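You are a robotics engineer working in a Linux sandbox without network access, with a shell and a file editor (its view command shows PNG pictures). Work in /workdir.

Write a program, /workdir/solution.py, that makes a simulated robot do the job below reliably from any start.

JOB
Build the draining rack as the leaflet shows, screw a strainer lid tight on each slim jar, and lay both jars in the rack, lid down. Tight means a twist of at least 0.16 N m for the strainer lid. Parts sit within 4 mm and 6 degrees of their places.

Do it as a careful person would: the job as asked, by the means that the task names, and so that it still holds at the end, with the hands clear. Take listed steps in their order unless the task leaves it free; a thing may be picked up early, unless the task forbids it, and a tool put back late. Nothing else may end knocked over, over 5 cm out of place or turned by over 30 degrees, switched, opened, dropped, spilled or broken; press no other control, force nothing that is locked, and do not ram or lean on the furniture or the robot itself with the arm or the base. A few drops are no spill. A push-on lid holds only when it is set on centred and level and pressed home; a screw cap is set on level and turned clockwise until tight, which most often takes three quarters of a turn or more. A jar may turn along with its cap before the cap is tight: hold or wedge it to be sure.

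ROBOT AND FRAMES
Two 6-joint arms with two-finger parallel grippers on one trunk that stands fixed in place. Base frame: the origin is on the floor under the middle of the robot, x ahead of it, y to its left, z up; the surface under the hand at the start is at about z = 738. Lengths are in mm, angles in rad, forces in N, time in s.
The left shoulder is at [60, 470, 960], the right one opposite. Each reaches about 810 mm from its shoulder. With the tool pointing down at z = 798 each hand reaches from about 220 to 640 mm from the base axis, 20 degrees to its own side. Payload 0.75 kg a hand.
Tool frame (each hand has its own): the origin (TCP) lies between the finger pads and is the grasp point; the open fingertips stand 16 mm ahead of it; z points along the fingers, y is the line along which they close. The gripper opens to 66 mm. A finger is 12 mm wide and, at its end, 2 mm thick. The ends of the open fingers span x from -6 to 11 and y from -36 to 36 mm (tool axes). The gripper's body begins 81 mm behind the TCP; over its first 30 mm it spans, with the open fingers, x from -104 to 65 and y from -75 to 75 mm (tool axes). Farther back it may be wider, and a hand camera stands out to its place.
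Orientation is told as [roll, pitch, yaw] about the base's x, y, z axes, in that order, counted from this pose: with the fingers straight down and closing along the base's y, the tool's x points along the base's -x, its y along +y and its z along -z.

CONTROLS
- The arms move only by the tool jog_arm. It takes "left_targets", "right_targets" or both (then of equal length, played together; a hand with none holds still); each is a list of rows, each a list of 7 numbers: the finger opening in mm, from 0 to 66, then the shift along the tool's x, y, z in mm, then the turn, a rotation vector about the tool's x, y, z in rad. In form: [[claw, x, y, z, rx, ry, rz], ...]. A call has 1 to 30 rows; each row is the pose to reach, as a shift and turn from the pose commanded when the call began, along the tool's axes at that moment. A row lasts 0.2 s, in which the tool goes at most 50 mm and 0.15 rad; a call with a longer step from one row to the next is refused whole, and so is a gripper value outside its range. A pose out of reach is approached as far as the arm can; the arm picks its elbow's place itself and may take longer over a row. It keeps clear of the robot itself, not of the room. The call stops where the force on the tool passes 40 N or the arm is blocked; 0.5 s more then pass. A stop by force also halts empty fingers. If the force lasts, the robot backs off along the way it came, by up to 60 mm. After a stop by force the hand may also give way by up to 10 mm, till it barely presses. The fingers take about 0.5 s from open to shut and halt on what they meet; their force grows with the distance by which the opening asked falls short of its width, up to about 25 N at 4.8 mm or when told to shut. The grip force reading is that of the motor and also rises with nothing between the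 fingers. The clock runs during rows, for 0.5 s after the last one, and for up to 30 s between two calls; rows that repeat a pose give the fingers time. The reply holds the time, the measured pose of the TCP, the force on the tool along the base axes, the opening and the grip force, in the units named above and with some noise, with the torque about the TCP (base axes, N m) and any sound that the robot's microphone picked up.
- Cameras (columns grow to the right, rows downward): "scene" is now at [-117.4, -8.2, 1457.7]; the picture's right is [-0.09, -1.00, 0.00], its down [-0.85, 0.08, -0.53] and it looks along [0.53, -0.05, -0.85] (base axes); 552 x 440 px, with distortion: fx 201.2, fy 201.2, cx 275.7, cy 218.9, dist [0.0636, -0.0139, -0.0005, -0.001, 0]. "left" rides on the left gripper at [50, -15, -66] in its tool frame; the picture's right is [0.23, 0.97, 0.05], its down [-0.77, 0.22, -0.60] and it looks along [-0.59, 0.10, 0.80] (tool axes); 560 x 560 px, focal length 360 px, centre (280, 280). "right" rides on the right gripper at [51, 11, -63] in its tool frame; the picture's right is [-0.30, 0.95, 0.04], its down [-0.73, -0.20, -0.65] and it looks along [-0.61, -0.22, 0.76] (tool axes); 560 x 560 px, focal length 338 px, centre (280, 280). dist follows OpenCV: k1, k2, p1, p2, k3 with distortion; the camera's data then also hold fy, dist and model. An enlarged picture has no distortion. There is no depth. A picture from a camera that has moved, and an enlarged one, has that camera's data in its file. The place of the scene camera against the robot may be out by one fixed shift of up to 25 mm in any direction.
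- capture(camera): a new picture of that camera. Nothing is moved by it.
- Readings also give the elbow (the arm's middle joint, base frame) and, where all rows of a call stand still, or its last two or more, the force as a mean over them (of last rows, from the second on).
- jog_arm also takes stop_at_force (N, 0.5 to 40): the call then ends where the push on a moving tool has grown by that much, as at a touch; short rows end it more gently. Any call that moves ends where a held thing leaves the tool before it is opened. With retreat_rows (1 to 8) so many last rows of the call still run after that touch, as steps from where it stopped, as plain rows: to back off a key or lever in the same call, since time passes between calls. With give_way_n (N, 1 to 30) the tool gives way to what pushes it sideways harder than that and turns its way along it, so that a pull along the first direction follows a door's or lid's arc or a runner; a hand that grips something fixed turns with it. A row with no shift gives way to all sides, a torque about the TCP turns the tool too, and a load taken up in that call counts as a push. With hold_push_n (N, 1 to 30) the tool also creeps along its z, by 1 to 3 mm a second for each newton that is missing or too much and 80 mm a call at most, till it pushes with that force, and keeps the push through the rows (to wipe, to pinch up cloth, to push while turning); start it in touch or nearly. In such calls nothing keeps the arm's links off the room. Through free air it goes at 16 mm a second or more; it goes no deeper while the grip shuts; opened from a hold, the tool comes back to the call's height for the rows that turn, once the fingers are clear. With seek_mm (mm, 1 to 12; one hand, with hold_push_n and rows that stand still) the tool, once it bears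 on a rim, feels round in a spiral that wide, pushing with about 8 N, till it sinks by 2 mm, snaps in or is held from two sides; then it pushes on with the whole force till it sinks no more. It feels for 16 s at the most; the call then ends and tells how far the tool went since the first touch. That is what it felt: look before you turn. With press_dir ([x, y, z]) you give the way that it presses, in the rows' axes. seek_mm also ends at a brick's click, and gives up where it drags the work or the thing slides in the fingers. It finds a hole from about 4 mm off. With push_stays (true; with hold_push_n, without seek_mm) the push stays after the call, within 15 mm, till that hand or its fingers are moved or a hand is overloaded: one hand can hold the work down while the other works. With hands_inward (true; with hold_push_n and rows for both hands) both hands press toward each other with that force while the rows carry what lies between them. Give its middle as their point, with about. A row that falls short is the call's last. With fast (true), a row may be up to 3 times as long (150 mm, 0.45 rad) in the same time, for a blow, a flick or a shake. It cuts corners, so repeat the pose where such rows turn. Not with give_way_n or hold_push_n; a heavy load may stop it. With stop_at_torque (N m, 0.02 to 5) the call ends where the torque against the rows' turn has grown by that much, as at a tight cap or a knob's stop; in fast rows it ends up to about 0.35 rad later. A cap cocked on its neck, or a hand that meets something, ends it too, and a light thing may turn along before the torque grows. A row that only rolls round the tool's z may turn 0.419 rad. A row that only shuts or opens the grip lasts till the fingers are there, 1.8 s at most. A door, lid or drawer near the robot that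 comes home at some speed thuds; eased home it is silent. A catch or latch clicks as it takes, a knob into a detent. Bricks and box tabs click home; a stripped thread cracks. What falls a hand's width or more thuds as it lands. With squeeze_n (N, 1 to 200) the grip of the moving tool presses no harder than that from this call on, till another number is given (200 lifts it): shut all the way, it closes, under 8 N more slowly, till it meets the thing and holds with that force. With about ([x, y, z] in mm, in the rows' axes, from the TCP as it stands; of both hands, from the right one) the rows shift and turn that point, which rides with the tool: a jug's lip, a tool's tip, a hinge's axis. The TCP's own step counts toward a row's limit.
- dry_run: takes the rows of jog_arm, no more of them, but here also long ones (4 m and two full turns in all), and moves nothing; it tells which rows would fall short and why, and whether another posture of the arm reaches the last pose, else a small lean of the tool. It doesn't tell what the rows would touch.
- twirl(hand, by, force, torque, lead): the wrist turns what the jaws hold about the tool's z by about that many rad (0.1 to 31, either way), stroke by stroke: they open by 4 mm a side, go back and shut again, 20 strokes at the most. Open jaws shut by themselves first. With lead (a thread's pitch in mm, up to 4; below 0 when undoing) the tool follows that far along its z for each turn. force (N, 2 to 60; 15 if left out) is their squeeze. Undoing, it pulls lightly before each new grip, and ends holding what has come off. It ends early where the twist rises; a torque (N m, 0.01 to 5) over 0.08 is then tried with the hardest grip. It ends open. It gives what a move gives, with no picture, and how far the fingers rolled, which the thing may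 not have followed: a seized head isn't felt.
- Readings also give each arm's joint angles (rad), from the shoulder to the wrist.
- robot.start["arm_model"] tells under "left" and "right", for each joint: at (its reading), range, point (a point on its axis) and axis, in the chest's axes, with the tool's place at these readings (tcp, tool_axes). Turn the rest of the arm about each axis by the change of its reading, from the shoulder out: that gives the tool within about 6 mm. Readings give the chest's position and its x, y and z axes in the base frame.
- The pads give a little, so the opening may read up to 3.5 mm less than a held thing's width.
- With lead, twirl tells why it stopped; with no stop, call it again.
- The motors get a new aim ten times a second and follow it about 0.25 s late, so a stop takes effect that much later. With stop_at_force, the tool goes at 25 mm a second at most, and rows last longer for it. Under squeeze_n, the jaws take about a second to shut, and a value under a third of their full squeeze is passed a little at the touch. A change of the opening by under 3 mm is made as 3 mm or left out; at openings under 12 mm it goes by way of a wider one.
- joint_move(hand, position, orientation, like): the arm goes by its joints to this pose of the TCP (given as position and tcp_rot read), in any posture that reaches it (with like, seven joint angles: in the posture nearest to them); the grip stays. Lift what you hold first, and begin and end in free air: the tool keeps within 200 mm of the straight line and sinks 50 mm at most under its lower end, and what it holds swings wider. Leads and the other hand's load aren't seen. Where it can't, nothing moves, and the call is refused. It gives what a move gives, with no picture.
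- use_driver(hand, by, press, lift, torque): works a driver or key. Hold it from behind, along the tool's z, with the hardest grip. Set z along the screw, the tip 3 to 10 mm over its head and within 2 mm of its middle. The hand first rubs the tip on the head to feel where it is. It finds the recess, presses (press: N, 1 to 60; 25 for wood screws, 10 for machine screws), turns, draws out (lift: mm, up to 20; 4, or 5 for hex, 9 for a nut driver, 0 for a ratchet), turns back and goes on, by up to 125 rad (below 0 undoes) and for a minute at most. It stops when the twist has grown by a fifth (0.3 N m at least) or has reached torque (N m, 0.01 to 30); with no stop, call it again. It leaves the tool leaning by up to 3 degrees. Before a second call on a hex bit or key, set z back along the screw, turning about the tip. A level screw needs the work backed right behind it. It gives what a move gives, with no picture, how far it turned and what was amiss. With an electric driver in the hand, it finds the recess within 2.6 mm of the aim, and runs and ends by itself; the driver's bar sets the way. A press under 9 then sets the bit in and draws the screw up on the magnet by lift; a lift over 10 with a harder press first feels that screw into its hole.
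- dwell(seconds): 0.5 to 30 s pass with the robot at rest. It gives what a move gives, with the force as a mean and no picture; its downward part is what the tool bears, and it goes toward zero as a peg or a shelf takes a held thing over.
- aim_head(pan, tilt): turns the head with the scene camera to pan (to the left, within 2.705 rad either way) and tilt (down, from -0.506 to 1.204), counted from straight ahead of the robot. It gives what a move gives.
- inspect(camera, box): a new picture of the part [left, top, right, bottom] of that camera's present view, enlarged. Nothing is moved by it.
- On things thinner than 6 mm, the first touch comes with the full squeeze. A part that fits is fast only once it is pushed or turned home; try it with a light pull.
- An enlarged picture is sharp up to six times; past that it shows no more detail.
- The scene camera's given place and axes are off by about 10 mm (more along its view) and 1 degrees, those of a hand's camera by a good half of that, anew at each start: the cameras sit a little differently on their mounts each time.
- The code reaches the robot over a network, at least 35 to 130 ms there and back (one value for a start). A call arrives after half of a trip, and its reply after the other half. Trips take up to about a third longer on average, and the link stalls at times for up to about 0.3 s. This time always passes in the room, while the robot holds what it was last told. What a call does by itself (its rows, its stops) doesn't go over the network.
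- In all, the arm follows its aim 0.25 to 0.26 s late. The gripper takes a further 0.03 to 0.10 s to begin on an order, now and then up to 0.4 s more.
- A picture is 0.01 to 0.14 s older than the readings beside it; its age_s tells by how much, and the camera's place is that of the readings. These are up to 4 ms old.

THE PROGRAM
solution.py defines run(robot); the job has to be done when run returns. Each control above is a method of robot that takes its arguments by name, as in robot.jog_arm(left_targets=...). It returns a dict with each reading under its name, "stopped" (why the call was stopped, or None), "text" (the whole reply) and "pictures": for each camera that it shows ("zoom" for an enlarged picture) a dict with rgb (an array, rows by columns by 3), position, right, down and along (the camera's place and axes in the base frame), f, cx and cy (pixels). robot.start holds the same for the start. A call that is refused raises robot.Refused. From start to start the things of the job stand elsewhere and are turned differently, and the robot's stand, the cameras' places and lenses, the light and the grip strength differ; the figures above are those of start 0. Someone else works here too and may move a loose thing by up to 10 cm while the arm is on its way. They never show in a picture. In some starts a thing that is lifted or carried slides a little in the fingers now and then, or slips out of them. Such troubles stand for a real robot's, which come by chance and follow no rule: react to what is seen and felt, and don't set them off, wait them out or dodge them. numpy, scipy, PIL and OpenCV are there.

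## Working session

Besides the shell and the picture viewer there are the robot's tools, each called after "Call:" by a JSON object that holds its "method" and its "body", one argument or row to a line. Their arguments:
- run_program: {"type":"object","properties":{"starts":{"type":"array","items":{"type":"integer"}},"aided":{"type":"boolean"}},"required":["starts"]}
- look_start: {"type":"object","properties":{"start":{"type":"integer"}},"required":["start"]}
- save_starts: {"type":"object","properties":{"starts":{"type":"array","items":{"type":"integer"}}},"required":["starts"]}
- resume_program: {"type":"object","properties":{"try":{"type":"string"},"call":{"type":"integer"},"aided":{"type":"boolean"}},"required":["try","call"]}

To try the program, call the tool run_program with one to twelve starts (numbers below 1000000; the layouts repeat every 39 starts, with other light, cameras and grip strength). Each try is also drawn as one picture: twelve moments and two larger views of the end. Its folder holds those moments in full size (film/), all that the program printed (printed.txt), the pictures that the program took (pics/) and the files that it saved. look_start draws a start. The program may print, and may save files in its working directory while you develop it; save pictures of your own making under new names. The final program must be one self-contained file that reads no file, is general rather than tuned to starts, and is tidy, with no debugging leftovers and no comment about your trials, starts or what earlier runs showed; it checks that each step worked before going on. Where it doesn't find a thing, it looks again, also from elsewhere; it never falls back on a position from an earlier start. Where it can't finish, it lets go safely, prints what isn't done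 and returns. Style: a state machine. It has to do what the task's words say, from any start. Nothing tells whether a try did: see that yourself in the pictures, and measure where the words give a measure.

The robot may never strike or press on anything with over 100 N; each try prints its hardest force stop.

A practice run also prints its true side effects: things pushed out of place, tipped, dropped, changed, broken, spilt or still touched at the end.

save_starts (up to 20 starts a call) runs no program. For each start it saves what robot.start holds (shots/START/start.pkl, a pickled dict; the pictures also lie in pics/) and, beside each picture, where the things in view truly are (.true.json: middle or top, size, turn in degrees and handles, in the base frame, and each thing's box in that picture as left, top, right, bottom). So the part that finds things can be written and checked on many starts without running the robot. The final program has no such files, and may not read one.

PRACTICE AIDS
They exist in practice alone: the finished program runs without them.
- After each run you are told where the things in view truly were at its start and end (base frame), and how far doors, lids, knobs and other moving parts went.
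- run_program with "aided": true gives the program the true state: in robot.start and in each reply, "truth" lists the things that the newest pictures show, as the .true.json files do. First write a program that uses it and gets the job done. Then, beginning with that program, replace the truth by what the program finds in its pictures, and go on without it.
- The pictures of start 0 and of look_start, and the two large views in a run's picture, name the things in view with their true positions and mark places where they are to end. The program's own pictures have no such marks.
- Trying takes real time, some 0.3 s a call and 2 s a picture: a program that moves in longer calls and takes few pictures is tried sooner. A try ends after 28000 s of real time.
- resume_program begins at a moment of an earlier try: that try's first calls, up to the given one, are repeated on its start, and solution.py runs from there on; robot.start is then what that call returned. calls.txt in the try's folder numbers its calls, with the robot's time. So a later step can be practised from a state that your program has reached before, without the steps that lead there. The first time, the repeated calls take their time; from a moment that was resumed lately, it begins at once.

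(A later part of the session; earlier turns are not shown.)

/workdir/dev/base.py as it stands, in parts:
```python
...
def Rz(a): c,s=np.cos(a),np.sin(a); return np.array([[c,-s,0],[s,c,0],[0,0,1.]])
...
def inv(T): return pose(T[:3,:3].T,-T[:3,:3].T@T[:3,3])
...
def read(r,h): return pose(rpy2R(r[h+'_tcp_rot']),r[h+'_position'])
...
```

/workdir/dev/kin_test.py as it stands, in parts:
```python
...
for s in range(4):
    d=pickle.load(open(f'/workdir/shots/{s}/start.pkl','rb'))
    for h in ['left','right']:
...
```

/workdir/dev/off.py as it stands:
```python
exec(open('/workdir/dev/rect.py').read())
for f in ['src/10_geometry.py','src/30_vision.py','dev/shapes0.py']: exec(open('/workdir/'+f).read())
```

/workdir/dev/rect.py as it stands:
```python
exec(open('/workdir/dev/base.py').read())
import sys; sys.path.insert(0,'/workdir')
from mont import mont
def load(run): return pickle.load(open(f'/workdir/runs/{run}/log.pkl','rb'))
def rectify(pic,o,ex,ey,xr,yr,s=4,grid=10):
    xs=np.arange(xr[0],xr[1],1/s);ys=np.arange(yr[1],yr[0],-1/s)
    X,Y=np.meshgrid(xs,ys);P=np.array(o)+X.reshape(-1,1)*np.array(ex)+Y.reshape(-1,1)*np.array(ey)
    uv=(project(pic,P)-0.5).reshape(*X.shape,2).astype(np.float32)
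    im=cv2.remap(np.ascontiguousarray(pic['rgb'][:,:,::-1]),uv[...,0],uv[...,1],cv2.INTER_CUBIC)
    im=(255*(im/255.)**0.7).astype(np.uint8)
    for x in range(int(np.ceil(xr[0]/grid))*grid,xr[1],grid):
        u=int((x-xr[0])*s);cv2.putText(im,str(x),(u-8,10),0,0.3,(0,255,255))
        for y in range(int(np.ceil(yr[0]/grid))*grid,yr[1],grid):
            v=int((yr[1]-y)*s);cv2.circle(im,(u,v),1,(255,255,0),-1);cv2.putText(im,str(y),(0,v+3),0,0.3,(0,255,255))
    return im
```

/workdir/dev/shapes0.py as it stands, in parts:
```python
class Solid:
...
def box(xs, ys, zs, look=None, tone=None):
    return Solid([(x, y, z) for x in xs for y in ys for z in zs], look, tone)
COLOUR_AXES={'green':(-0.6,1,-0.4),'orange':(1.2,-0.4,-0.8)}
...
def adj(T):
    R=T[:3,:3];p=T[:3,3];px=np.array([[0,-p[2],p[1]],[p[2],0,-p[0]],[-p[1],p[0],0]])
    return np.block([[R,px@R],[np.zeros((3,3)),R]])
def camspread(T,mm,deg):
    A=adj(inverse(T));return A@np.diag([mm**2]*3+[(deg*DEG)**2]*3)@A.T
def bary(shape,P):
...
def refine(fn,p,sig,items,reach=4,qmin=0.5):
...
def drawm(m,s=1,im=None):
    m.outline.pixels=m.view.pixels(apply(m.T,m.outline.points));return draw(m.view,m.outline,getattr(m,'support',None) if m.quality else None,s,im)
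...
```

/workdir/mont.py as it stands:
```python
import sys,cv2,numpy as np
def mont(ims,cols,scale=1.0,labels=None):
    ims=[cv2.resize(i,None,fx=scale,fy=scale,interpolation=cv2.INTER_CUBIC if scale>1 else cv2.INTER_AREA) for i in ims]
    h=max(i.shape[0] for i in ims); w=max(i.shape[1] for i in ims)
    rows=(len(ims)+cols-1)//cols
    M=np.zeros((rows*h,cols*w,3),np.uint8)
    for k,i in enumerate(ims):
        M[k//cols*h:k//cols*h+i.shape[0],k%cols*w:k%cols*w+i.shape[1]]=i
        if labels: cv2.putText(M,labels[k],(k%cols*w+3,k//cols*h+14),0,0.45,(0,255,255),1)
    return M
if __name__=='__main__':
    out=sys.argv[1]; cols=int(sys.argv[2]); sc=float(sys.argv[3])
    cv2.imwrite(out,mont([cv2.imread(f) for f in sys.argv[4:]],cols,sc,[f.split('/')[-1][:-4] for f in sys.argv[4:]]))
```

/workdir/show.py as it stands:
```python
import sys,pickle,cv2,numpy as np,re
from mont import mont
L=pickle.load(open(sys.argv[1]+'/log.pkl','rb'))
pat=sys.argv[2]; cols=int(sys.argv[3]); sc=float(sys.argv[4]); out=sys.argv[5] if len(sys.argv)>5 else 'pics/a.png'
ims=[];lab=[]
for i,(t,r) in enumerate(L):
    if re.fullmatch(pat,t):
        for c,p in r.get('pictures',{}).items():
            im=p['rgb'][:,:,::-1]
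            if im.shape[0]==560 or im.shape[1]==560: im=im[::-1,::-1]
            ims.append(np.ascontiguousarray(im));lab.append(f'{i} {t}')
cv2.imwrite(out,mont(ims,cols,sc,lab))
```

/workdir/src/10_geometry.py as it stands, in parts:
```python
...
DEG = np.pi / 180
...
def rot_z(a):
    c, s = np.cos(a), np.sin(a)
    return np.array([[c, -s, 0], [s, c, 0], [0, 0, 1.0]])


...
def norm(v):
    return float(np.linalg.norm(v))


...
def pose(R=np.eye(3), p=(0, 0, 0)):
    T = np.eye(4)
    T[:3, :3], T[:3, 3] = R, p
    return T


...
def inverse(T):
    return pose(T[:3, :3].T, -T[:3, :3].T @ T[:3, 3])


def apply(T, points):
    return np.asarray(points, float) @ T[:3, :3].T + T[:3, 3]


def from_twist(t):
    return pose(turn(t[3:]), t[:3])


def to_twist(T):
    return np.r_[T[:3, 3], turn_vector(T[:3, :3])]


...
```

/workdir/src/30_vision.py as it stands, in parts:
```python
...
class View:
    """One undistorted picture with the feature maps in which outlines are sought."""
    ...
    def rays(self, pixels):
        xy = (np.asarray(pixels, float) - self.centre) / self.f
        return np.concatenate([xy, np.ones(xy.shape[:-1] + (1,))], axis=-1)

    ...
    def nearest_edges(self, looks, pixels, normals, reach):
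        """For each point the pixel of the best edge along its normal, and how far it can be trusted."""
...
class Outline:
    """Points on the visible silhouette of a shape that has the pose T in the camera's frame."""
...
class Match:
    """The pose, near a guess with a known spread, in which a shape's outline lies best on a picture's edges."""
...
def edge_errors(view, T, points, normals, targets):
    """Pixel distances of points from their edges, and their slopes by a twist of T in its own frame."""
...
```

Call:
{"method": "run_program", "body": {
  "starts": [0,1,3,6,9],
  "aided": true
}}

```text
start 0: the program ran to its end; ended at 199 s after 92 calls; force stops 0; side effects: none; picture: runs/007_start0/film.png
truly, at the start (base frame, mm): rack base middle [529.0, -7.0, 748.0], turned -89.0 degrees; rack rail middle [496.0, 246.0, 765.0], turned -2.0 degrees; rack rail middle [551.0, 244.0, 765.0], turned -2.0 degrees; rack rail middle [606.0, 242.0, 765.0], turned -2.0 degrees; rack side middle [546.0, -400.0, 797.0], turned 92.0 degrees; slim jar middle [590.0, -212.0, 800.0], turned -135.0 degrees; rack side middle [560.0, -434.0, 797.0], turned 92.0 degrees; slim jar middle [588.0, -316.0, 800.0], turned -58.0 degrees; strainer lid middle [486.0, -209.0, 754.0], turned -109.0 degrees; strainer lid middle [500.0, -322.0, 754.0], turned -127.0 degrees; jar board middle [555.0, -320.0, 749.0], turned -88.0 degrees; rail board middle [551.0, 244.0, 752.0], turned -92.0 degrees
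truly, at the end (base frame, mm): rack base middle [529.0, -7.0, 748.0], turned -89.0 degrees; rack rail middle [496.0, 246.0, 765.0], turned -2.0 degrees; rack rail middle [551.0, 244.0, 765.0], turned -2.0 degrees; rack rail middle [606.0, 242.0, 765.0], turned -2.0 degrees; rack side middle [546.0, -400.0, 797.0], turned 92.0 degrees; slim jar middle [590.0, -212.0, 800.0], turned -135.0 degrees; rack side middle [560.0, -434.0, 797.0], turned 92.0 degrees; slim jar middle [588.0, -316.0, 800.0], turned -58.0 degrees; strainer lid middle [486.0, -209.0, 754.0], turned -109.0 degrees; strainer lid middle [500.0, -322.0, 754.0], turned -127.0 degrees; jar board middle [555.0, -320.0, 749.0], turned -88.0 degrees; rail board middle [551.0, 244.0, 752.0], turned -92.0 degrees

start 1: the program ran to its end; ended at 205 s after 93 calls; force stops 0; side effects: none; picture: runs/007_start1/film.png
truly, at the start (base frame, mm): rack base middle [510.0, -45.0, 751.0], turned 173.0 degrees; rack rail middle [461.0, 211.0, 768.0], turned -9.0 degrees; rack rail middle [516.0, 203.0, 768.0], turned -23.0 degrees; rack rail middle [570.0, 195.0, 768.0], turned -9.0 degrees; rack side middle [492.0, -432.0, 800.0], turned 85.0 degrees; slim jar middle [536.0, -263.0, 803.0], turned -91.0 degrees; rack side middle [489.0, -477.0, 800.0], turned 85.0 degrees; slim jar middle [543.0, -384.0, 803.0], turned 131.0 degrees; strainer lid middle [450.0, -276.0, 757.0], turned 179.0 degrees; strainer lid middle [437.0, -377.0, 757.0], turned -95.0 degrees; jar board middle [498.0, -363.0, 752.0], turned -95.0 degrees; rail board middle [515.0, 203.0, 755.0], turned -99.0 degrees
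truly, at the end (base frame, mm): rack base middle [510.0, -45.0, 751.0], turned 173.0 degrees; rack rail middle [461.0, 211.0, 768.0], turned -9.0 degrees; rack rail middle [516.0, 203.0, 768.0], turned -23.0 degrees; rack rail middle [570.0, 195.0, 768.0], turned -9.0 degrees; rack side middle [492.0, -432.0, 800.0], turned 85.0 degrees; slim jar middle [536.0, -263.0, 803.0], turned -91.0 degrees; rack side middle [489.0, -477.0, 800.0], turned 85.0 degrees; slim jar middle [543.0, -384.0, 803.0], turned 131.0 degrees; strainer lid middle [450.0, -276.0, 757.0], turned 179.0 degrees; strainer lid middle [437.0, -377.0, 757.0], turned -95.0 degrees; rail board middle [515.0, 203.0, 755.0], turned -99.0 degrees; jar board middle [498.0, -363.0, 752.0], turned -95.0 degrees

start 3: the program ran to its end; ended at 203 s after 93 calls; force stops 0; side effects: none; picture: runs/007_start3/film.png
truly, at the start (base frame, mm): rack base middle [534.0, -78.0, 751.0], turned 0.0 degrees; rack rail middle [484.0, 236.0, 768.0], turned -4.0 degrees; rack rail middle [539.0, 232.0, 768.0], turned -4.0 degrees; rack rail middle [594.0, 229.0, 768.0], turned -4.0 degrees; rack side middle [525.0, -392.0, 801.0], turned 98.0 degrees; slim jar middle [525.0, -228.0, 803.0], turned 97.0 degrees; rack side middle [507.0, -441.0, 801.0], turned 93.0 degrees; slim jar middle [547.0, -304.0, 803.0], turned -164.0 degrees; strainer lid middle [430.0, -250.0, 757.0], turned 166.0 degrees; strainer lid middle [456.0, -331.0, 757.0], turned -92.0 degrees; jar board middle [497.0, -340.0, 752.0], turned -83.0 degrees
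truly, at the end (base frame, mm): rack base middle [534.0, -78.0, 751.0], turned 0.0 degrees; rack rail middle [484.0, 236.0, 768.0], turned -4.0 degrees; rack rail middle [539.0, 232.0, 768.0], turned -4.0 degrees; rack rail middle [594.0, 229.0, 768.0], turned -4.0 degrees; rack side middle [525.0, -392.0, 801.0], turned 98.0 degrees; slim jar middle [525.0, -228.0, 803.0], turned 97.0 degrees; rack side middle [507.0, -441.0, 801.0], turned 93.0 degrees; slim jar middle [547.0, -304.0, 803.0], turned -164.0 degrees; strainer lid middle [430.0, -250.0, 757.0], turned 166.0 degrees; strainer lid middle [456.0, -331.0, 757.0], turned -92.0 degrees; rail board middle [538.0, 232.0, 755.0], turned -94.0 degrees; jar board middle [497.0, -340.0, 752.0], turned -83.0 degrees

start 6: the program ran to its end; ended at 202 s after 92 calls; force stops 0; side effects: none; picture: runs/007_start6/film.png
truly, at the start (base frame, mm): rack base middle [548.0, -11.0, 752.0], turned 9.0 degrees; rack rail middle [472.0, 274.0, 764.0], turned 157.0 degrees; rack rail middle [550.0, 273.0, 769.0], turned 0.0 degrees; rack rail middle [612.0, 286.0, 764.0], turned 178.0 degrees; rack side middle [586.0, -342.0, 801.0], turned 101.0 degrees; slim jar middle [612.0, -182.0, 804.0], turned -18.0 degrees; rack side middle [606.0, -365.0, 801.0], turned 111.0 degrees; slim jar middle [592.0, -259.0, 804.0], turned -173.0 degrees; strainer lid middle [507.0, -179.0, 758.0], turned 16.0 degrees; strainer lid middle [515.0, -276.0, 758.0], turned 102.0 degrees; jar board middle [572.0, -274.0, 753.0], turned -79.0 degrees; rail board middle [550.0, 273.0, 756.0], turned -90.0 degrees
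truly, at the end (base frame, mm): rack base middle [548.0, -11.0, 752.0], turned 9.0 degrees; rack rail middle [472.0, 274.0, 764.0], turned 157.0 degrees; rack rail middle [550.0, 273.0, 769.0], turned 0.0 degrees; rack rail middle [612.0, 286.0, 764.0], turned 178.0 degrees; rack side middle [586.0, -342.0, 801.0], turned 101.0 degrees; slim jar middle [612.0, -182.0, 804.0], turned -18.0 degrees; rack side middle [606.0, -365.0, 801.0], turned 111.0 degrees; slim jar middle [592.0, -259.0, 804.0], turned -173.0 degrees; strainer lid middle [507.0, -179.0, 758.0], turned 16.0 degrees; strainer lid middle [515.0, -276.0, 758.0], turned 102.0 degrees; jar board middle [572.0, -274.0, 753.0], turned -79.0 degrees; rail board middle [550.0, 273.0, 756.0], turned -90.0 degrees

start 9: the program ran to its end; ended at 203 s after 93 calls; force stops 0; side effects: none; picture: runs/007_start9/film.png
truly, at the start (base frame, mm): rack base middle [545.0, -9.0, 746.0], turned -9.0 degrees; rack rail middle [470.0, 290.0, 763.0], turned -18.0 degrees; rack rail middle [522.0, 273.0, 763.0], turned -18.0 degrees; rack rail middle [574.0, 256.0, 763.0], turned -18.0 degrees; rack side middle [493.0, -368.0, 795.0], turned 81.0 degrees; slim jar middle [554.0, -223.0, 798.0], turned 28.0 degrees; rack side middle [510.0, -399.0, 795.0], turned 72.0 degrees; slim jar middle [530.0, -309.0, 798.0], turned 133.0 degrees; strainer lid middle [463.0, -189.0, 752.0], turned 101.0 degrees; strainer lid middle [453.0, -269.0, 752.0], turned 24.0 degrees; jar board middle [504.0, -299.0, 747.0], turned -99.0 degrees
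truly, at the end (base frame, mm): rack base middle [545.0, -9.0, 746.0], turned -9.0 degrees; rack rail middle [470.0, 290.0, 763.0], turned -18.0 degrees; rack rail middle [522.0, 273.0, 763.0], turned -18.0 degrees; rack rail middle [574.0, 256.0, 763.0], turned -18.0 degrees; rack side middle [493.0, -368.0, 795.0], turned 81.0 degrees; slim jar middle [554.0, -223.0, 798.0], turned 28.0 degrees; rack side middle [510.0, -399.0, 795.0], turned 72.0 degrees; slim jar middle [530.0, -309.0, 798.0], turned 133.0 degrees; strainer lid middle [463.0, -189.0, 752.0], turned 101.0 degrees; strainer lid middle [453.0, -269.0, 752.0], turned 24.0 degrees; jar board middle [504.0, -299.0, 747.0], turned -99.0 degrees; rail board middle [521.0, 273.0, 750.0], turned -108.0 degrees
```

```bash
cd /workdir; cat > /tmp/t.py <<'E'
exec(open('/workdir/dev/off.py').read())
L=load('007_start6');ims=[]
for t,r in L:
    if t=='s_grip': ims.append((255*(r['pictures']['zoom']['rgb'][:,:,::-1]/255)**0.6).astype(np.uint8))
F=[r for t,r in L if t=='finger']
for r in F[3:]: ims.append((255*(list(r['pictures'].values())[0]['rgb'][:,:,::-1]/255)**0.6).astype(np.uint8))
cv2.imwrite('/workdir/pics/a.png',mont(ims,3,0.95))
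E
python3 /tmp/t.py
```

```text
(no output)
```

View /workdir/pics/a.png

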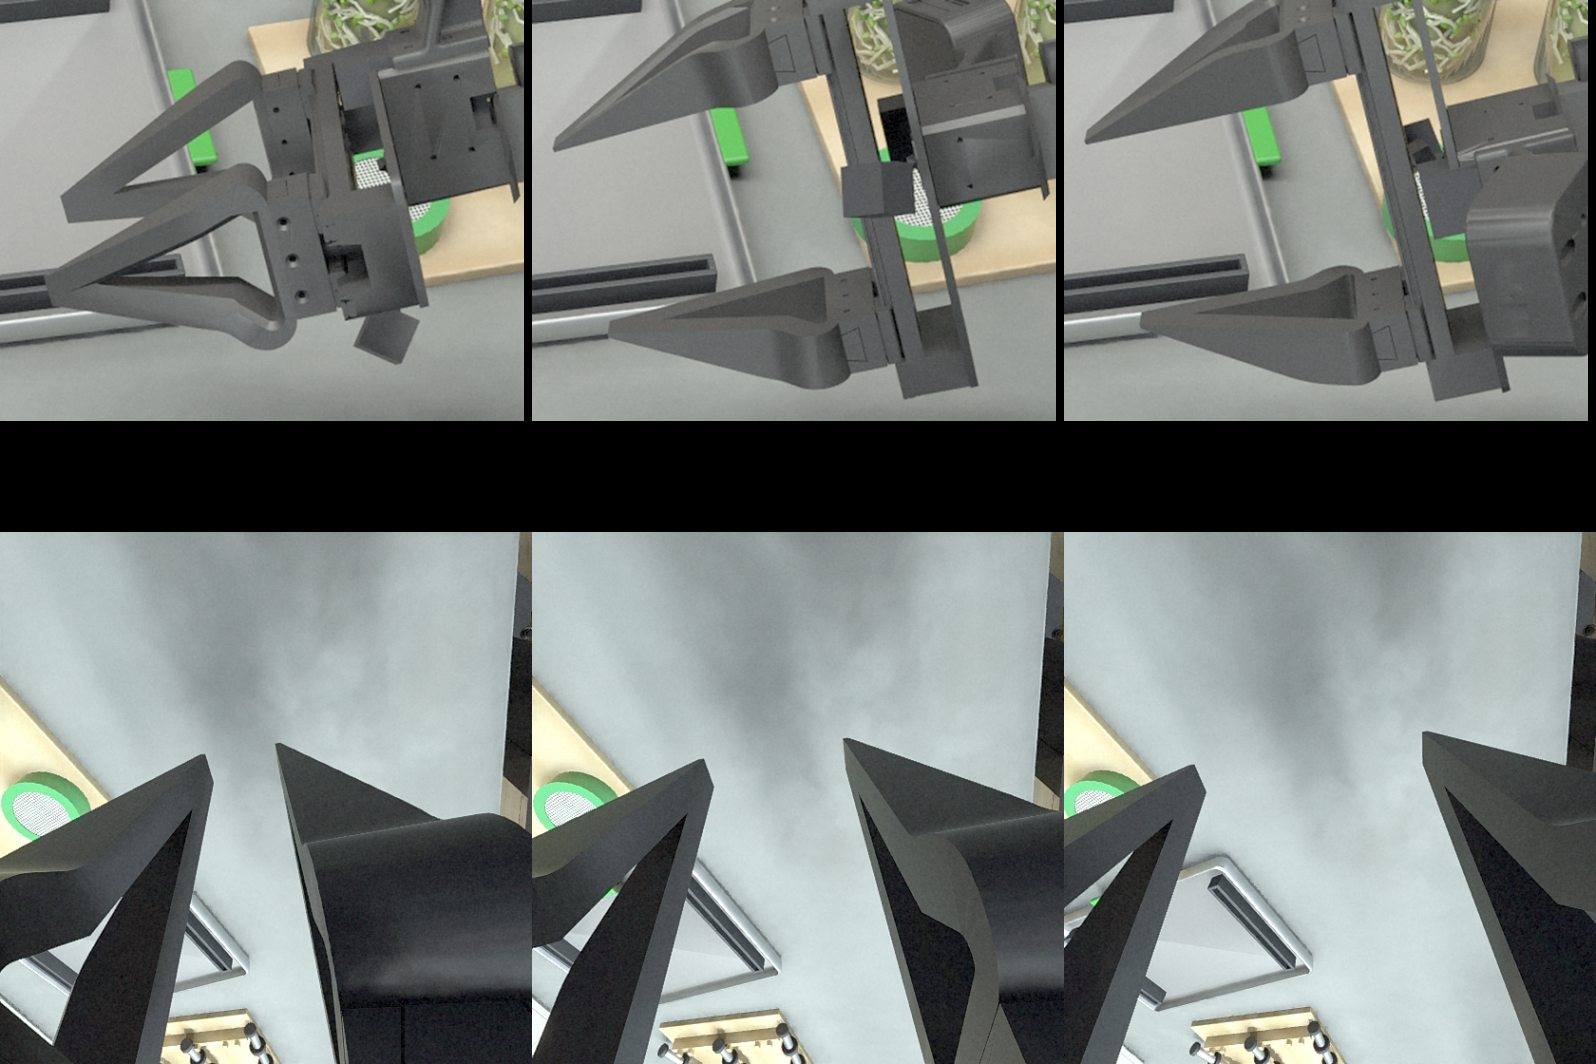

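```bash
cd /workdir; cat > dev/fing.py <<'E'
exec(open('/workdir/dev/off.py').read())
def fshape(p,op):
    a0,a1,y0,t0,b0,b1,y1,t1,zt,t2=p;S=[]
    for s in (1,-1):
        mid=[(b0,s*(op/2+y1),-30),(b1,s*(op/2+y1),-30),(b0,s*(op/2+y1+t2),-30),(b1,s*(op/2+y1+t1),-30)]
        S.append(Solid([(x,s*(op/2+y),zt) for x in (a0,a1) for y in (y0,y0+t0)]+mid,'dark'))
        S.append(Solid([(x,s*(op/2+y),z) for z,xs,ys in [(-27,(b0-1,b1+1),(y1-1,y1+t1+1)),(-50,(-30,33),(y1-1,27)),(-62,(-30,33),(y1-1,27))] for x in xs for y in ys],None,'dark'))
    return S
groups=[]
for s in (0,1,3,6,9):
    L=load(f'007_start{s}')
    for h in ('left','right'):
        F=[r for t,r in L if t=='finger' and r['hand']==h];vs=[(View(r['pictures'][h]),r['state'][h+'_gripper_width']) for r in F]
        groups.append([vs,inverse(vs[-1][0].told)@read(F[-1]['state'],h)])
        if s==0: print([w for v,w in vs])
for s in (2,4,5,7,8,10,11):
    d=pickle.load(open(f'/workdir/shots/{s}/start.pkl','rb'))
    for h in ('left','right'):
        v=View(d['pictures'][h]);groups.append([[(v,d[h+'_gripper_width'])],inverse(v.told)@read(d,h)]);assert 'dist' not in d['pictures'][h]
p=np.array([-4,5,0,2,-20,20,0,18,16,18.]);sig=np.array([3,3,2,2,5,5,2,5,.001,.1]);cat=lambda S:np.vstack([s.corners for s in S])
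for it,reach in enumerate((12,10,8,6,4,3,2,2,2)):
    H=np.diag(1/sig**2);g=np.zeros(len(p));Q=[];E=[];ms=[]
    for gr in groups:
        vs,G=gr[:2];A_=adj(inverse(G));sp=A_@np.diag([16,16,64]+[(.6*DEG)**2]*3)@A_.T
        m=Match(vs[-1][0],fshape(p,vs[-1][1]),G,sp);Q.append(m.quality);ms.append(m);E.append(to_twist(G@inverse(m.T)))
        A=m.stiffness.copy();B=0;ga=m.stiffness@to_twist(inverse(G)@m.T)
        for v,op in vs:
            S=fshape(p,op);C=cat(S);dC=[(cat(fshape(p+1e-3*np.eye(len(p))[k],op))-C)/1e-3 for k in range(len(p))]
            o=Outline(v,S,m.T);U,tr=v.nearest_edges(o.looks,o.pixels,o.normals,reach);e,J=edge_errors(v,m.T,o.points,o.normals,U)
            W=bary(S,o.points);Js=np.array([((W@d)*J[:,:3]).sum(1) for d in dC]).T;w=tr/(1+(e/(0.6*reach))**2)**2*2/reach**2
            A+=(J.T*w)@J;B=B+(J.T*w)@Js;ga+=(J.T*w)@e;H+=(Js.T*w)@Js;g+=(Js.T*w)@e
        H-=B.T@np.linalg.solve(A,B);g-=B.T@np.linalg.solve(A,ga)
    p=p-np.linalg.solve(H,g)
    if it>5:print(p,np.percentile(Q,[0,25,50,75]))
print(np.sqrt(np.diag(np.linalg.inv(H))));E=np.array(E)/[1,1,1,DEG,DEG,DEG];print(E.mean(0),E.std(0));print(E[10:12],E[12:14],E[16:18])
cv2.imwrite('/workdir/pics/a.png',mont([drawm(ms[k]) for k in np.argsort(Q)[[0,1,12]]],3,0.9))
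E
python3 dev/fing.py
cat > /tmp/t.py <<'E'
exec(open('/workdir/dev/off.py').read())
L=load('004_start0');p=L[11][1]['pictures']['zoom'];v=View(p)
im=p['rgb'][::-1,::-1,::-1];im=(255*(im/255)**0.7).astype(np.uint8)
a=cv2.resize(im[110:490,90:480],None,fx=2.4,fy=2.4,interpolation=cv2.INTER_CUBIC)
L=load('007_start3');p=L[3][1]['pictures']['zoom'];A=Rz(np.radians(-94))
b=rectify(p,[484,236,768],A[:,0],A[:,1],(-125,125),(-28,28),6)
cv2.imwrite('/workdir/pics/b.png',a);cv2.imwrite('/workdir/pics/c.png',b)
E
python3 /tmp/t.py
```

```text
[20.5, 40.5, 66.0]
[20.4, 40.3, 66.0]
[ -0.135   9.709   0.019   1.612 -16.665  18.796   4.545  17.608  16.     18.   ] [0.914 0.955 0.969 0.982]
[ -0.132   9.715   0.018   1.605 -16.668  18.791   4.546  17.624  16.     18.   ] [0.914 0.955 0.969 0.983]
[ -0.132   9.716   0.018   1.605 -16.668  18.791   4.547  17.626  16.     18.   ] [0.914 0.955 0.97  0.983]
[0.853 0.852 0.028 0.071 0.844 0.839 0.043 0.131 0.001 0.1  ]
[-0.415  0.404 -2.545 -0.033  0.014 -0.093] [3.54  2.846 6.449 0.332 0.389 0.249]
[[-3.442  0.4   -2.991  0.021  0.304 -0.004]
 [ 2.709 -1.486  5.581 -0.165 -0.19  -0.456]] [[ 0.765  3.738 -4.236 -0.151  0.125 -0.211]
 [-2.692 -0.695 -0.423 -0.275 -0.368  0.064]] [[-0.467  6.023 -8.35   0.21   0.514  0.383]
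 [ 0.759 -1.138 -4.012 -0.561  0.714 -0.179]]
```

View /workdir/pics/b.png

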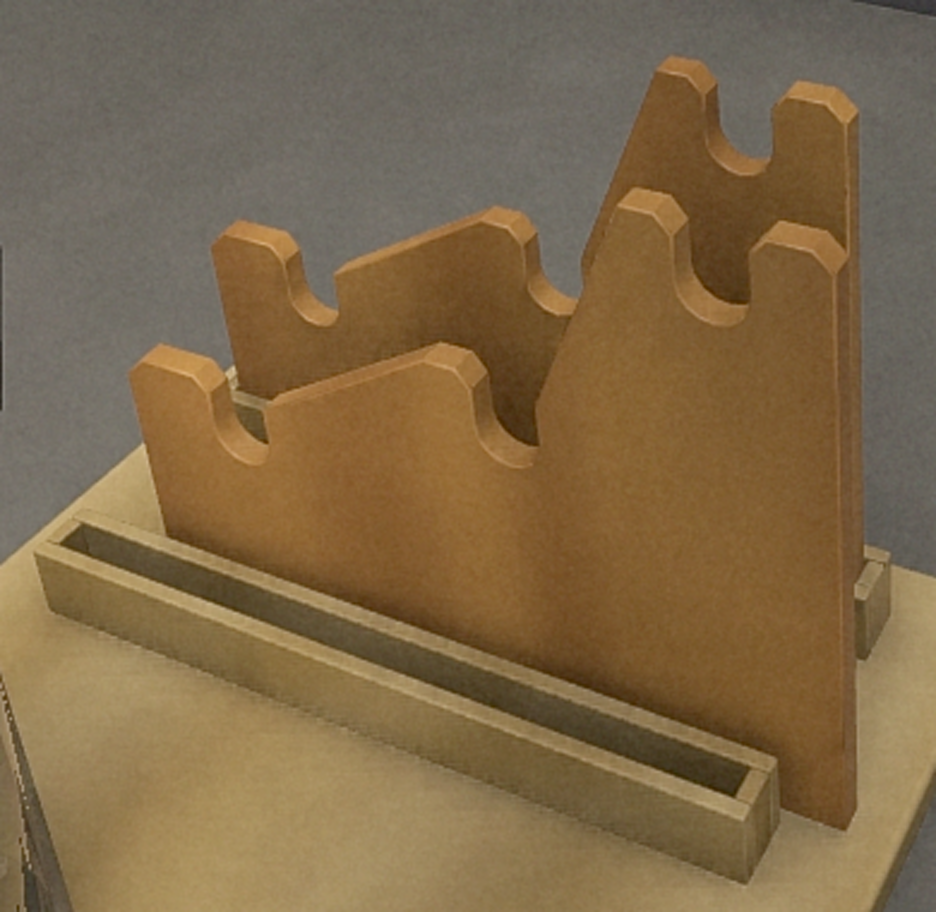

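View /workdir/pics/c.png

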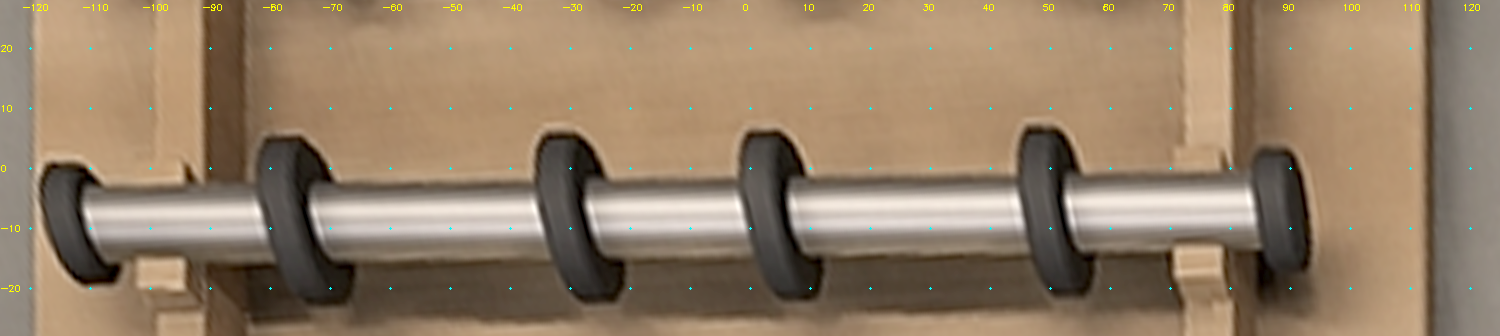

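```bash
cd /workdir; cat > /tmp/t.py <<'E'
exec(open('/workdir/dev/off.py').read())
from scipy.optimize import least_squares
L=load('004_start0');v=View(L[11][1]['pictures']['zoom'])
pts=np.array([(845,830),(836,273),(812,250),(772,242),(750,255),(750,300),(727,326),(675,275),(672,233),(657,214),(617,206),(536,408),(538,447),(518,467),(476,420),(470,385),(455,368),(428,361),(266,407),(269,447),(252,464),(216,420),(209,392),(193,372),(141,362),(130,374),(165,535)])
px=559-((pts+.5)/2.4-.5+[90,110]);G=inverse(v.told)@pose(rot_z(92*DEG),[546,-400,746])
def bp(d):
    T=inverse(from_twist(d)@G);r=v.rays(px)@T[:3,:3].T;t=(2.5-T[0,3])/r[:,0];return (T[:3,3]+r*t[:,None])[:,1:]
def res(d):
    P=bp(d);return np.r_[np.array([P[0,0]-64,P[0,1],P[1,0]-64,P[2,1]-102.7,P[10,1]-102.7,P[-1,0]+64,P[-2,0]+64])*3,d[:3]/8,d[3:]/0.04]
print(np.round(bp(least_squares(res,np.zeros(6)).x),1).tolist())
E
python3 /tmp/t.py; python3 show.py runs/007_start9 'slim jar' 3 0.8;python3 show.py runs/007_start6 'slim jar' 6 0.45 pics/b.png
```

```text
[[64.0, -0.0], [63.9, 100.1], [60.7, 102.7], [55.2, 102.6], [52.0, 99.8], [51.7, 92.8], [48.2, 87.7], [40.8, 93.9], [40.7, 100.4], [38.7, 102.8], [32.7, 102.7], [16.5, 64.6], [16.1, 57.3], [12.2, 52.3], [5.6, 59.0], [5.3, 65.4], [3.0, 67.8], [-1.8, 67.7], [-35.2, 49.1], [-36.2, 40.7], [-40.6, 35.8], [-46.6, 43.0], [-46.8, 48.6], [-49.4, 51.9], [-60.6, 50.6], [-63.8, 47.3], [-64.2, 12.4]]
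```

View /workdir/pics/a.png

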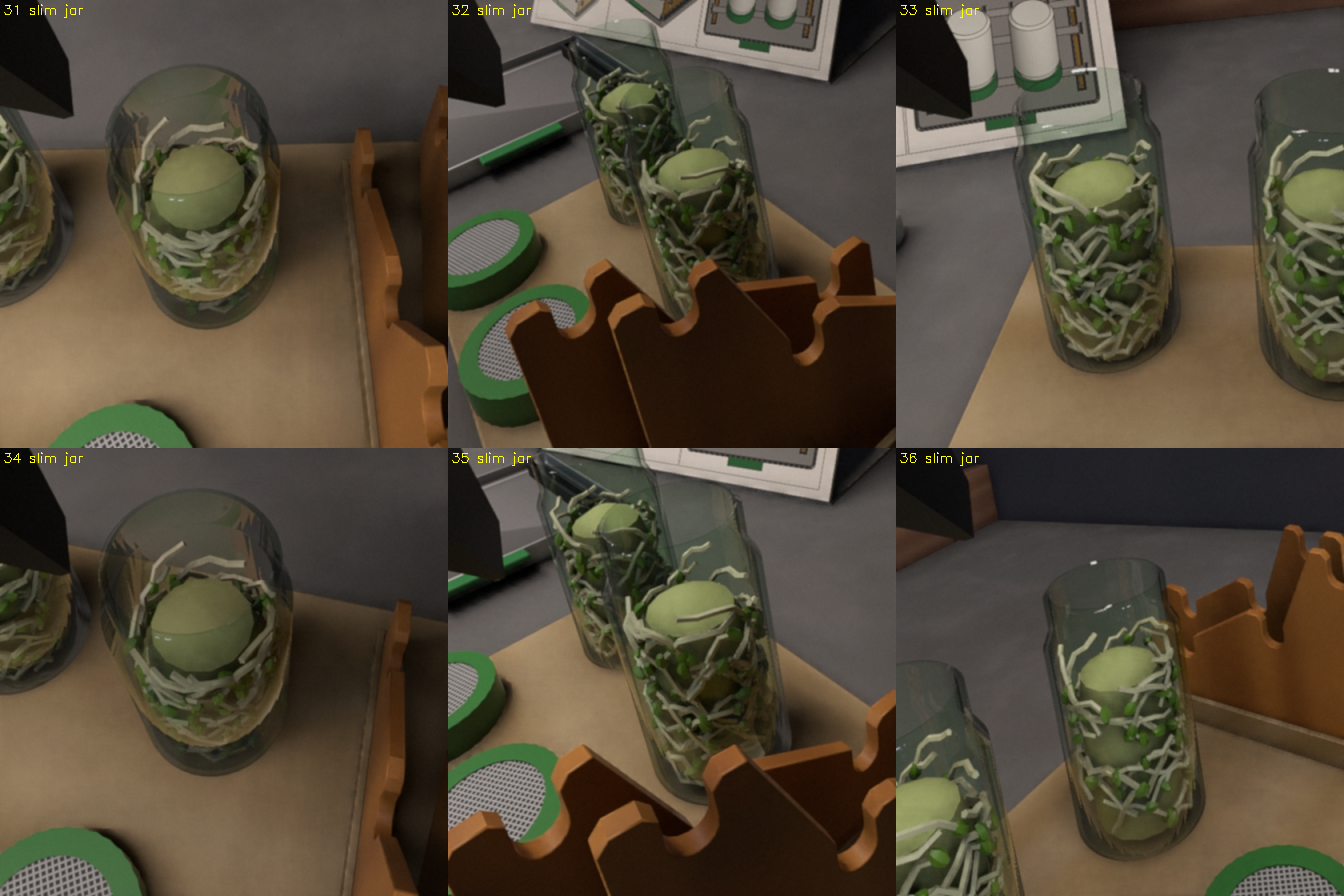

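```bash
cd /workdir; cat > dev/shp.py <<'E'
exec(open('/workdir/dev/off.py').read())
COLOUR_AXES.update(glass=(-2.6,1.2,-0.4),core=(-0.5,2.2,-1.0),steel=(-0.6,0,1.1))
def drum(levels,look=None,tone=None,axis=2,n=32):
    a=np.arange(n)*2*np.pi/n
    return Solid(np.roll(np.vstack([np.c_[r*np.cos(a),r*np.sin(a),np.full(n,z)] for z,r in levels]),axis-2,axis=1),look,tone)
def side(p):
    c=p[:6].reshape(3,2);r,h,ch,t,e1,e2,k1,k2,L=p[6:];polys=[]
    (y1,z1),(y2,z2),(y3,z3)=c
    polys=[[(-L,z1+h-ch),(-L+ch,z1+h),(y1-r-ch,z1+h),(y1-r,z1+h-ch)],[(y1+r,z1+k1),(y2-e1,z2+h),(y2-r-ch,z2+h),(y2-r,z2+h-ch)],[(y2+r,z2+k2),(y3-e2,z3+h),(y3-r-ch,z3+h),(y3-r,z3+h-ch)],[(y3+r,z3+h-ch),(y3+r+ch,z3+h),(L-ch,z3+h),(L,z3+h-ch)]]
    for y,z in c:
        arc=[(y-r*np.cos(a),z-r*np.sin(a)) for a in np.radians([15,65,115,165])];arc[0]=(y-r,arc[0][1]);arc[-1]=(y+r,arc[0][1]);polys+=[arc[i:i+2] for i in range(3)]
    return [Solid([(x,y,z) for x in (-t,t) for y,z in q+[(q[0][0],0),(q[-1][0],0)]],'orange') for q in polys]+[box((-6,6),(-68,68),(-1,14))]
def rail(p):
    r,R,a,b,w,Rc,c0,c1,bev=p
    ring=lambda x0,x1,R:drum([(x0,R-bev),(x0+bev,R),(x1-bev,R),(x1,R-bev)],'dark',axis=0,n=20)
    return [drum([(-c0,r),(c0,r)],'steel',axis=0,n=20)]+[ring(x-w,x+w,R) for x in (-b,-a,a,b)]+[ring(-c1,-c0,Rc),ring(c0,c1,Rc)]
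def jar(p):
    R,rb,zb,zs,rn,zn,zt,rc,zc=p
    return [drum([(0,rb),(zb,R),(zs,R),(zn,rn)],'glass'),drum([(zn,rn),(zt,rn)],'glass'),drum([(zc-.1,rc),(zc,rc)],'core')]
def lid(p):
    R,h,r=p
    return [drum([(0,R),(h,R)],'green'),drum([(h,r),(h+.1,r)],'mesh')]
COLOUR_AXES['mesh']=(0.6,-1,0.4)
_fh=first_hits
def first_hits(s,T,r):
    d=_fh(s,T,r)
    return d+1e4 if s.tone in('glass',) else d+2 if s.tone=='green' else d
cfg={'rack side':(side,[-41.3,41,11,58,46.3,93.3,5.5,9.5,2.7,2.5,13,13.5,7,7,64],[2]*14+[.001],lambda t:pose(rot_z(t['yaw']*DEG),t['centre'][:2]+t['foot_top_z'][:1])),
'rack rail':(rail,[5,11,17,63,2.5,8,96.5,101.5,.8],[1]*7+[.001,1],lambda t:pose(rot_z((t['yaw']+90)*DEG),t['centre'])),
'slim jar':(jar,[28,25,4,86,25,93,108,16,70],[.001,2,2,4,2,4,.001,3,6],lambda t:pose(p=t['centre'][:2]+t['foot_top_z'][:1])),
'strainer lid':(lid,[29,16,20.5],[.001,1,1],lambda t:pose(p=t['centre'][:2]+t['foot_top_z'][:1]))}
name=sys.argv[1];fn,p,sig,pl=cfg[name];p=np.array(p,float);items=[]
for s in (0,1,3,6,9):
    L=load(f'007_start{s}');tr=L[0][1]['truth']
    for t,r in L:
        if t==name or t==('s_rail' if 'rail' in name else 's_jar') or (t=='slim jar' and 'lid' in name):
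            v=View(list(r['pictures'].values())[0]);C=inverse(v.told);Ts=[C@pl(x) for x in tr if x['name']==name and x['tilt'] in (0,90)]
            sp=lambda T:camspread(T,6,2.2) if t==name else camspread(T,10,.8)
            grp=[Solid(apply(inverse(Ts[0])@C@cfg[x['name']][3](x),so.corners),so.look,so.tone) for x in tr if x['name'] in cfg and ('rail' in name)==('rail' in x['name']) for so in cfg[x['name']][0](np.array(cfg[x['name']][1]))]
            m=Match(v,grp,Ts[0],sp(Ts[0]));X=m.T@inverse(Ts[0])
            for T in Ts:
                oth=[(cfg[x['name']][0](np.array(cfg[x['name']][1])),X@C@cfg[x['name']][3](x)) for x in tr if x['name'] in cfg and 1<norm((C@cfg[x['name']][3](x)-T)[:3,3])<150]
                items.append([v,X@T,np.diag([4,4,4]+[(1.2*DEG)**2]*3)+np.pad(np.outer(T[2,:3],T[2,:3])*25,(0,3)),oth])
            v.maps={}
for reach in (5,4,3,2,2):
    p,sd,ms=refine(fn,p,sig,items,reach,0.45)
    if reach==2: print(p,sd,np.percentile([m.quality for m in ms],[5,25,50,75]))
o=np.argsort([m.quality for m in ms]);n=len(o)
cv2.imwrite(f'/workdir/pics/{name[-3:]}.png',mont([drawm(ms[k]) for k in o[[n//6,n//2,n*5//6]]],3,0.85))
E
(python3 dev/shp.py 'rack side'; python3 dev/shp.py 'strainer lid' )> /tmp/o1 2>&1 & (python3 dev/shp.py 'rack rail'; python3 dev/shp.py 'slim jar') > /tmp/o2 2>&1; wait; cat /tmp/o1 /tmp/o2; python3 mont.py pics/a.png 1 1 pics/{ide,ail,jar}.png
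```

```text
[-41.846  40.207  11.223  57.544  46.724  92.795   5.596  10.037   2.824   2.425  13.229  13.343   7.174   6.735  64.   ] [0.072 0.282 0.071 0.312 0.039 0.325 0.024 0.064 0.049 0.017 0.179 0.048 0.093 0.196 0.001] [0.573 0.74  0.802 0.868]
[-41.833  40.213  11.281  57.643  46.762  92.891   5.607  10.035   2.809   2.415  13.157  13.323   7.2     6.714  64.   ] [0.07  0.282 0.069 0.312 0.039 0.325 0.024 0.065 0.049 0.017 0.176 0.049 0.093 0.193 0.001] [0.58  0.743 0.803 0.869]
[29.    15.311 20.994] [0.001 0.059 0.017] [0.    0.    0.853 0.911]
[29.    15.3   20.993] [0.001 0.059 0.017] [0.    0.    0.853 0.91 ]
[  5.048  10.806  16.534  61.598   2.912   7.783  95.675 101.5     0.792] [0.009 0.015 0.014 0.026 0.015 0.027 0.06  0.001 0.031] [0.545 0.646 0.707 0.763]
[  5.083  10.808  16.533  61.597   2.911   7.78   95.681 101.5     0.792] [0.009 0.015 0.014 0.026 0.015 0.027 0.06  0.001 0.031] [0.536 0.647 0.709 0.764]
[ 28.     24.42    3.923  86.3    24.353  94.035 108.     15.838  70.382] [0.001 0.1   0.087 0.081 0.019 0.156 0.001 0.015 0.032] [0.666 0.762 0.812 0.849]
[ 28.     24.312   3.923  86.294  24.351  94.036 108.     15.831  70.377] [0.001 0.109 0.086 0.081 0.019 0.158 0.001 0.015 0.032] [0.662 0.763 0.813 0.849]
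```

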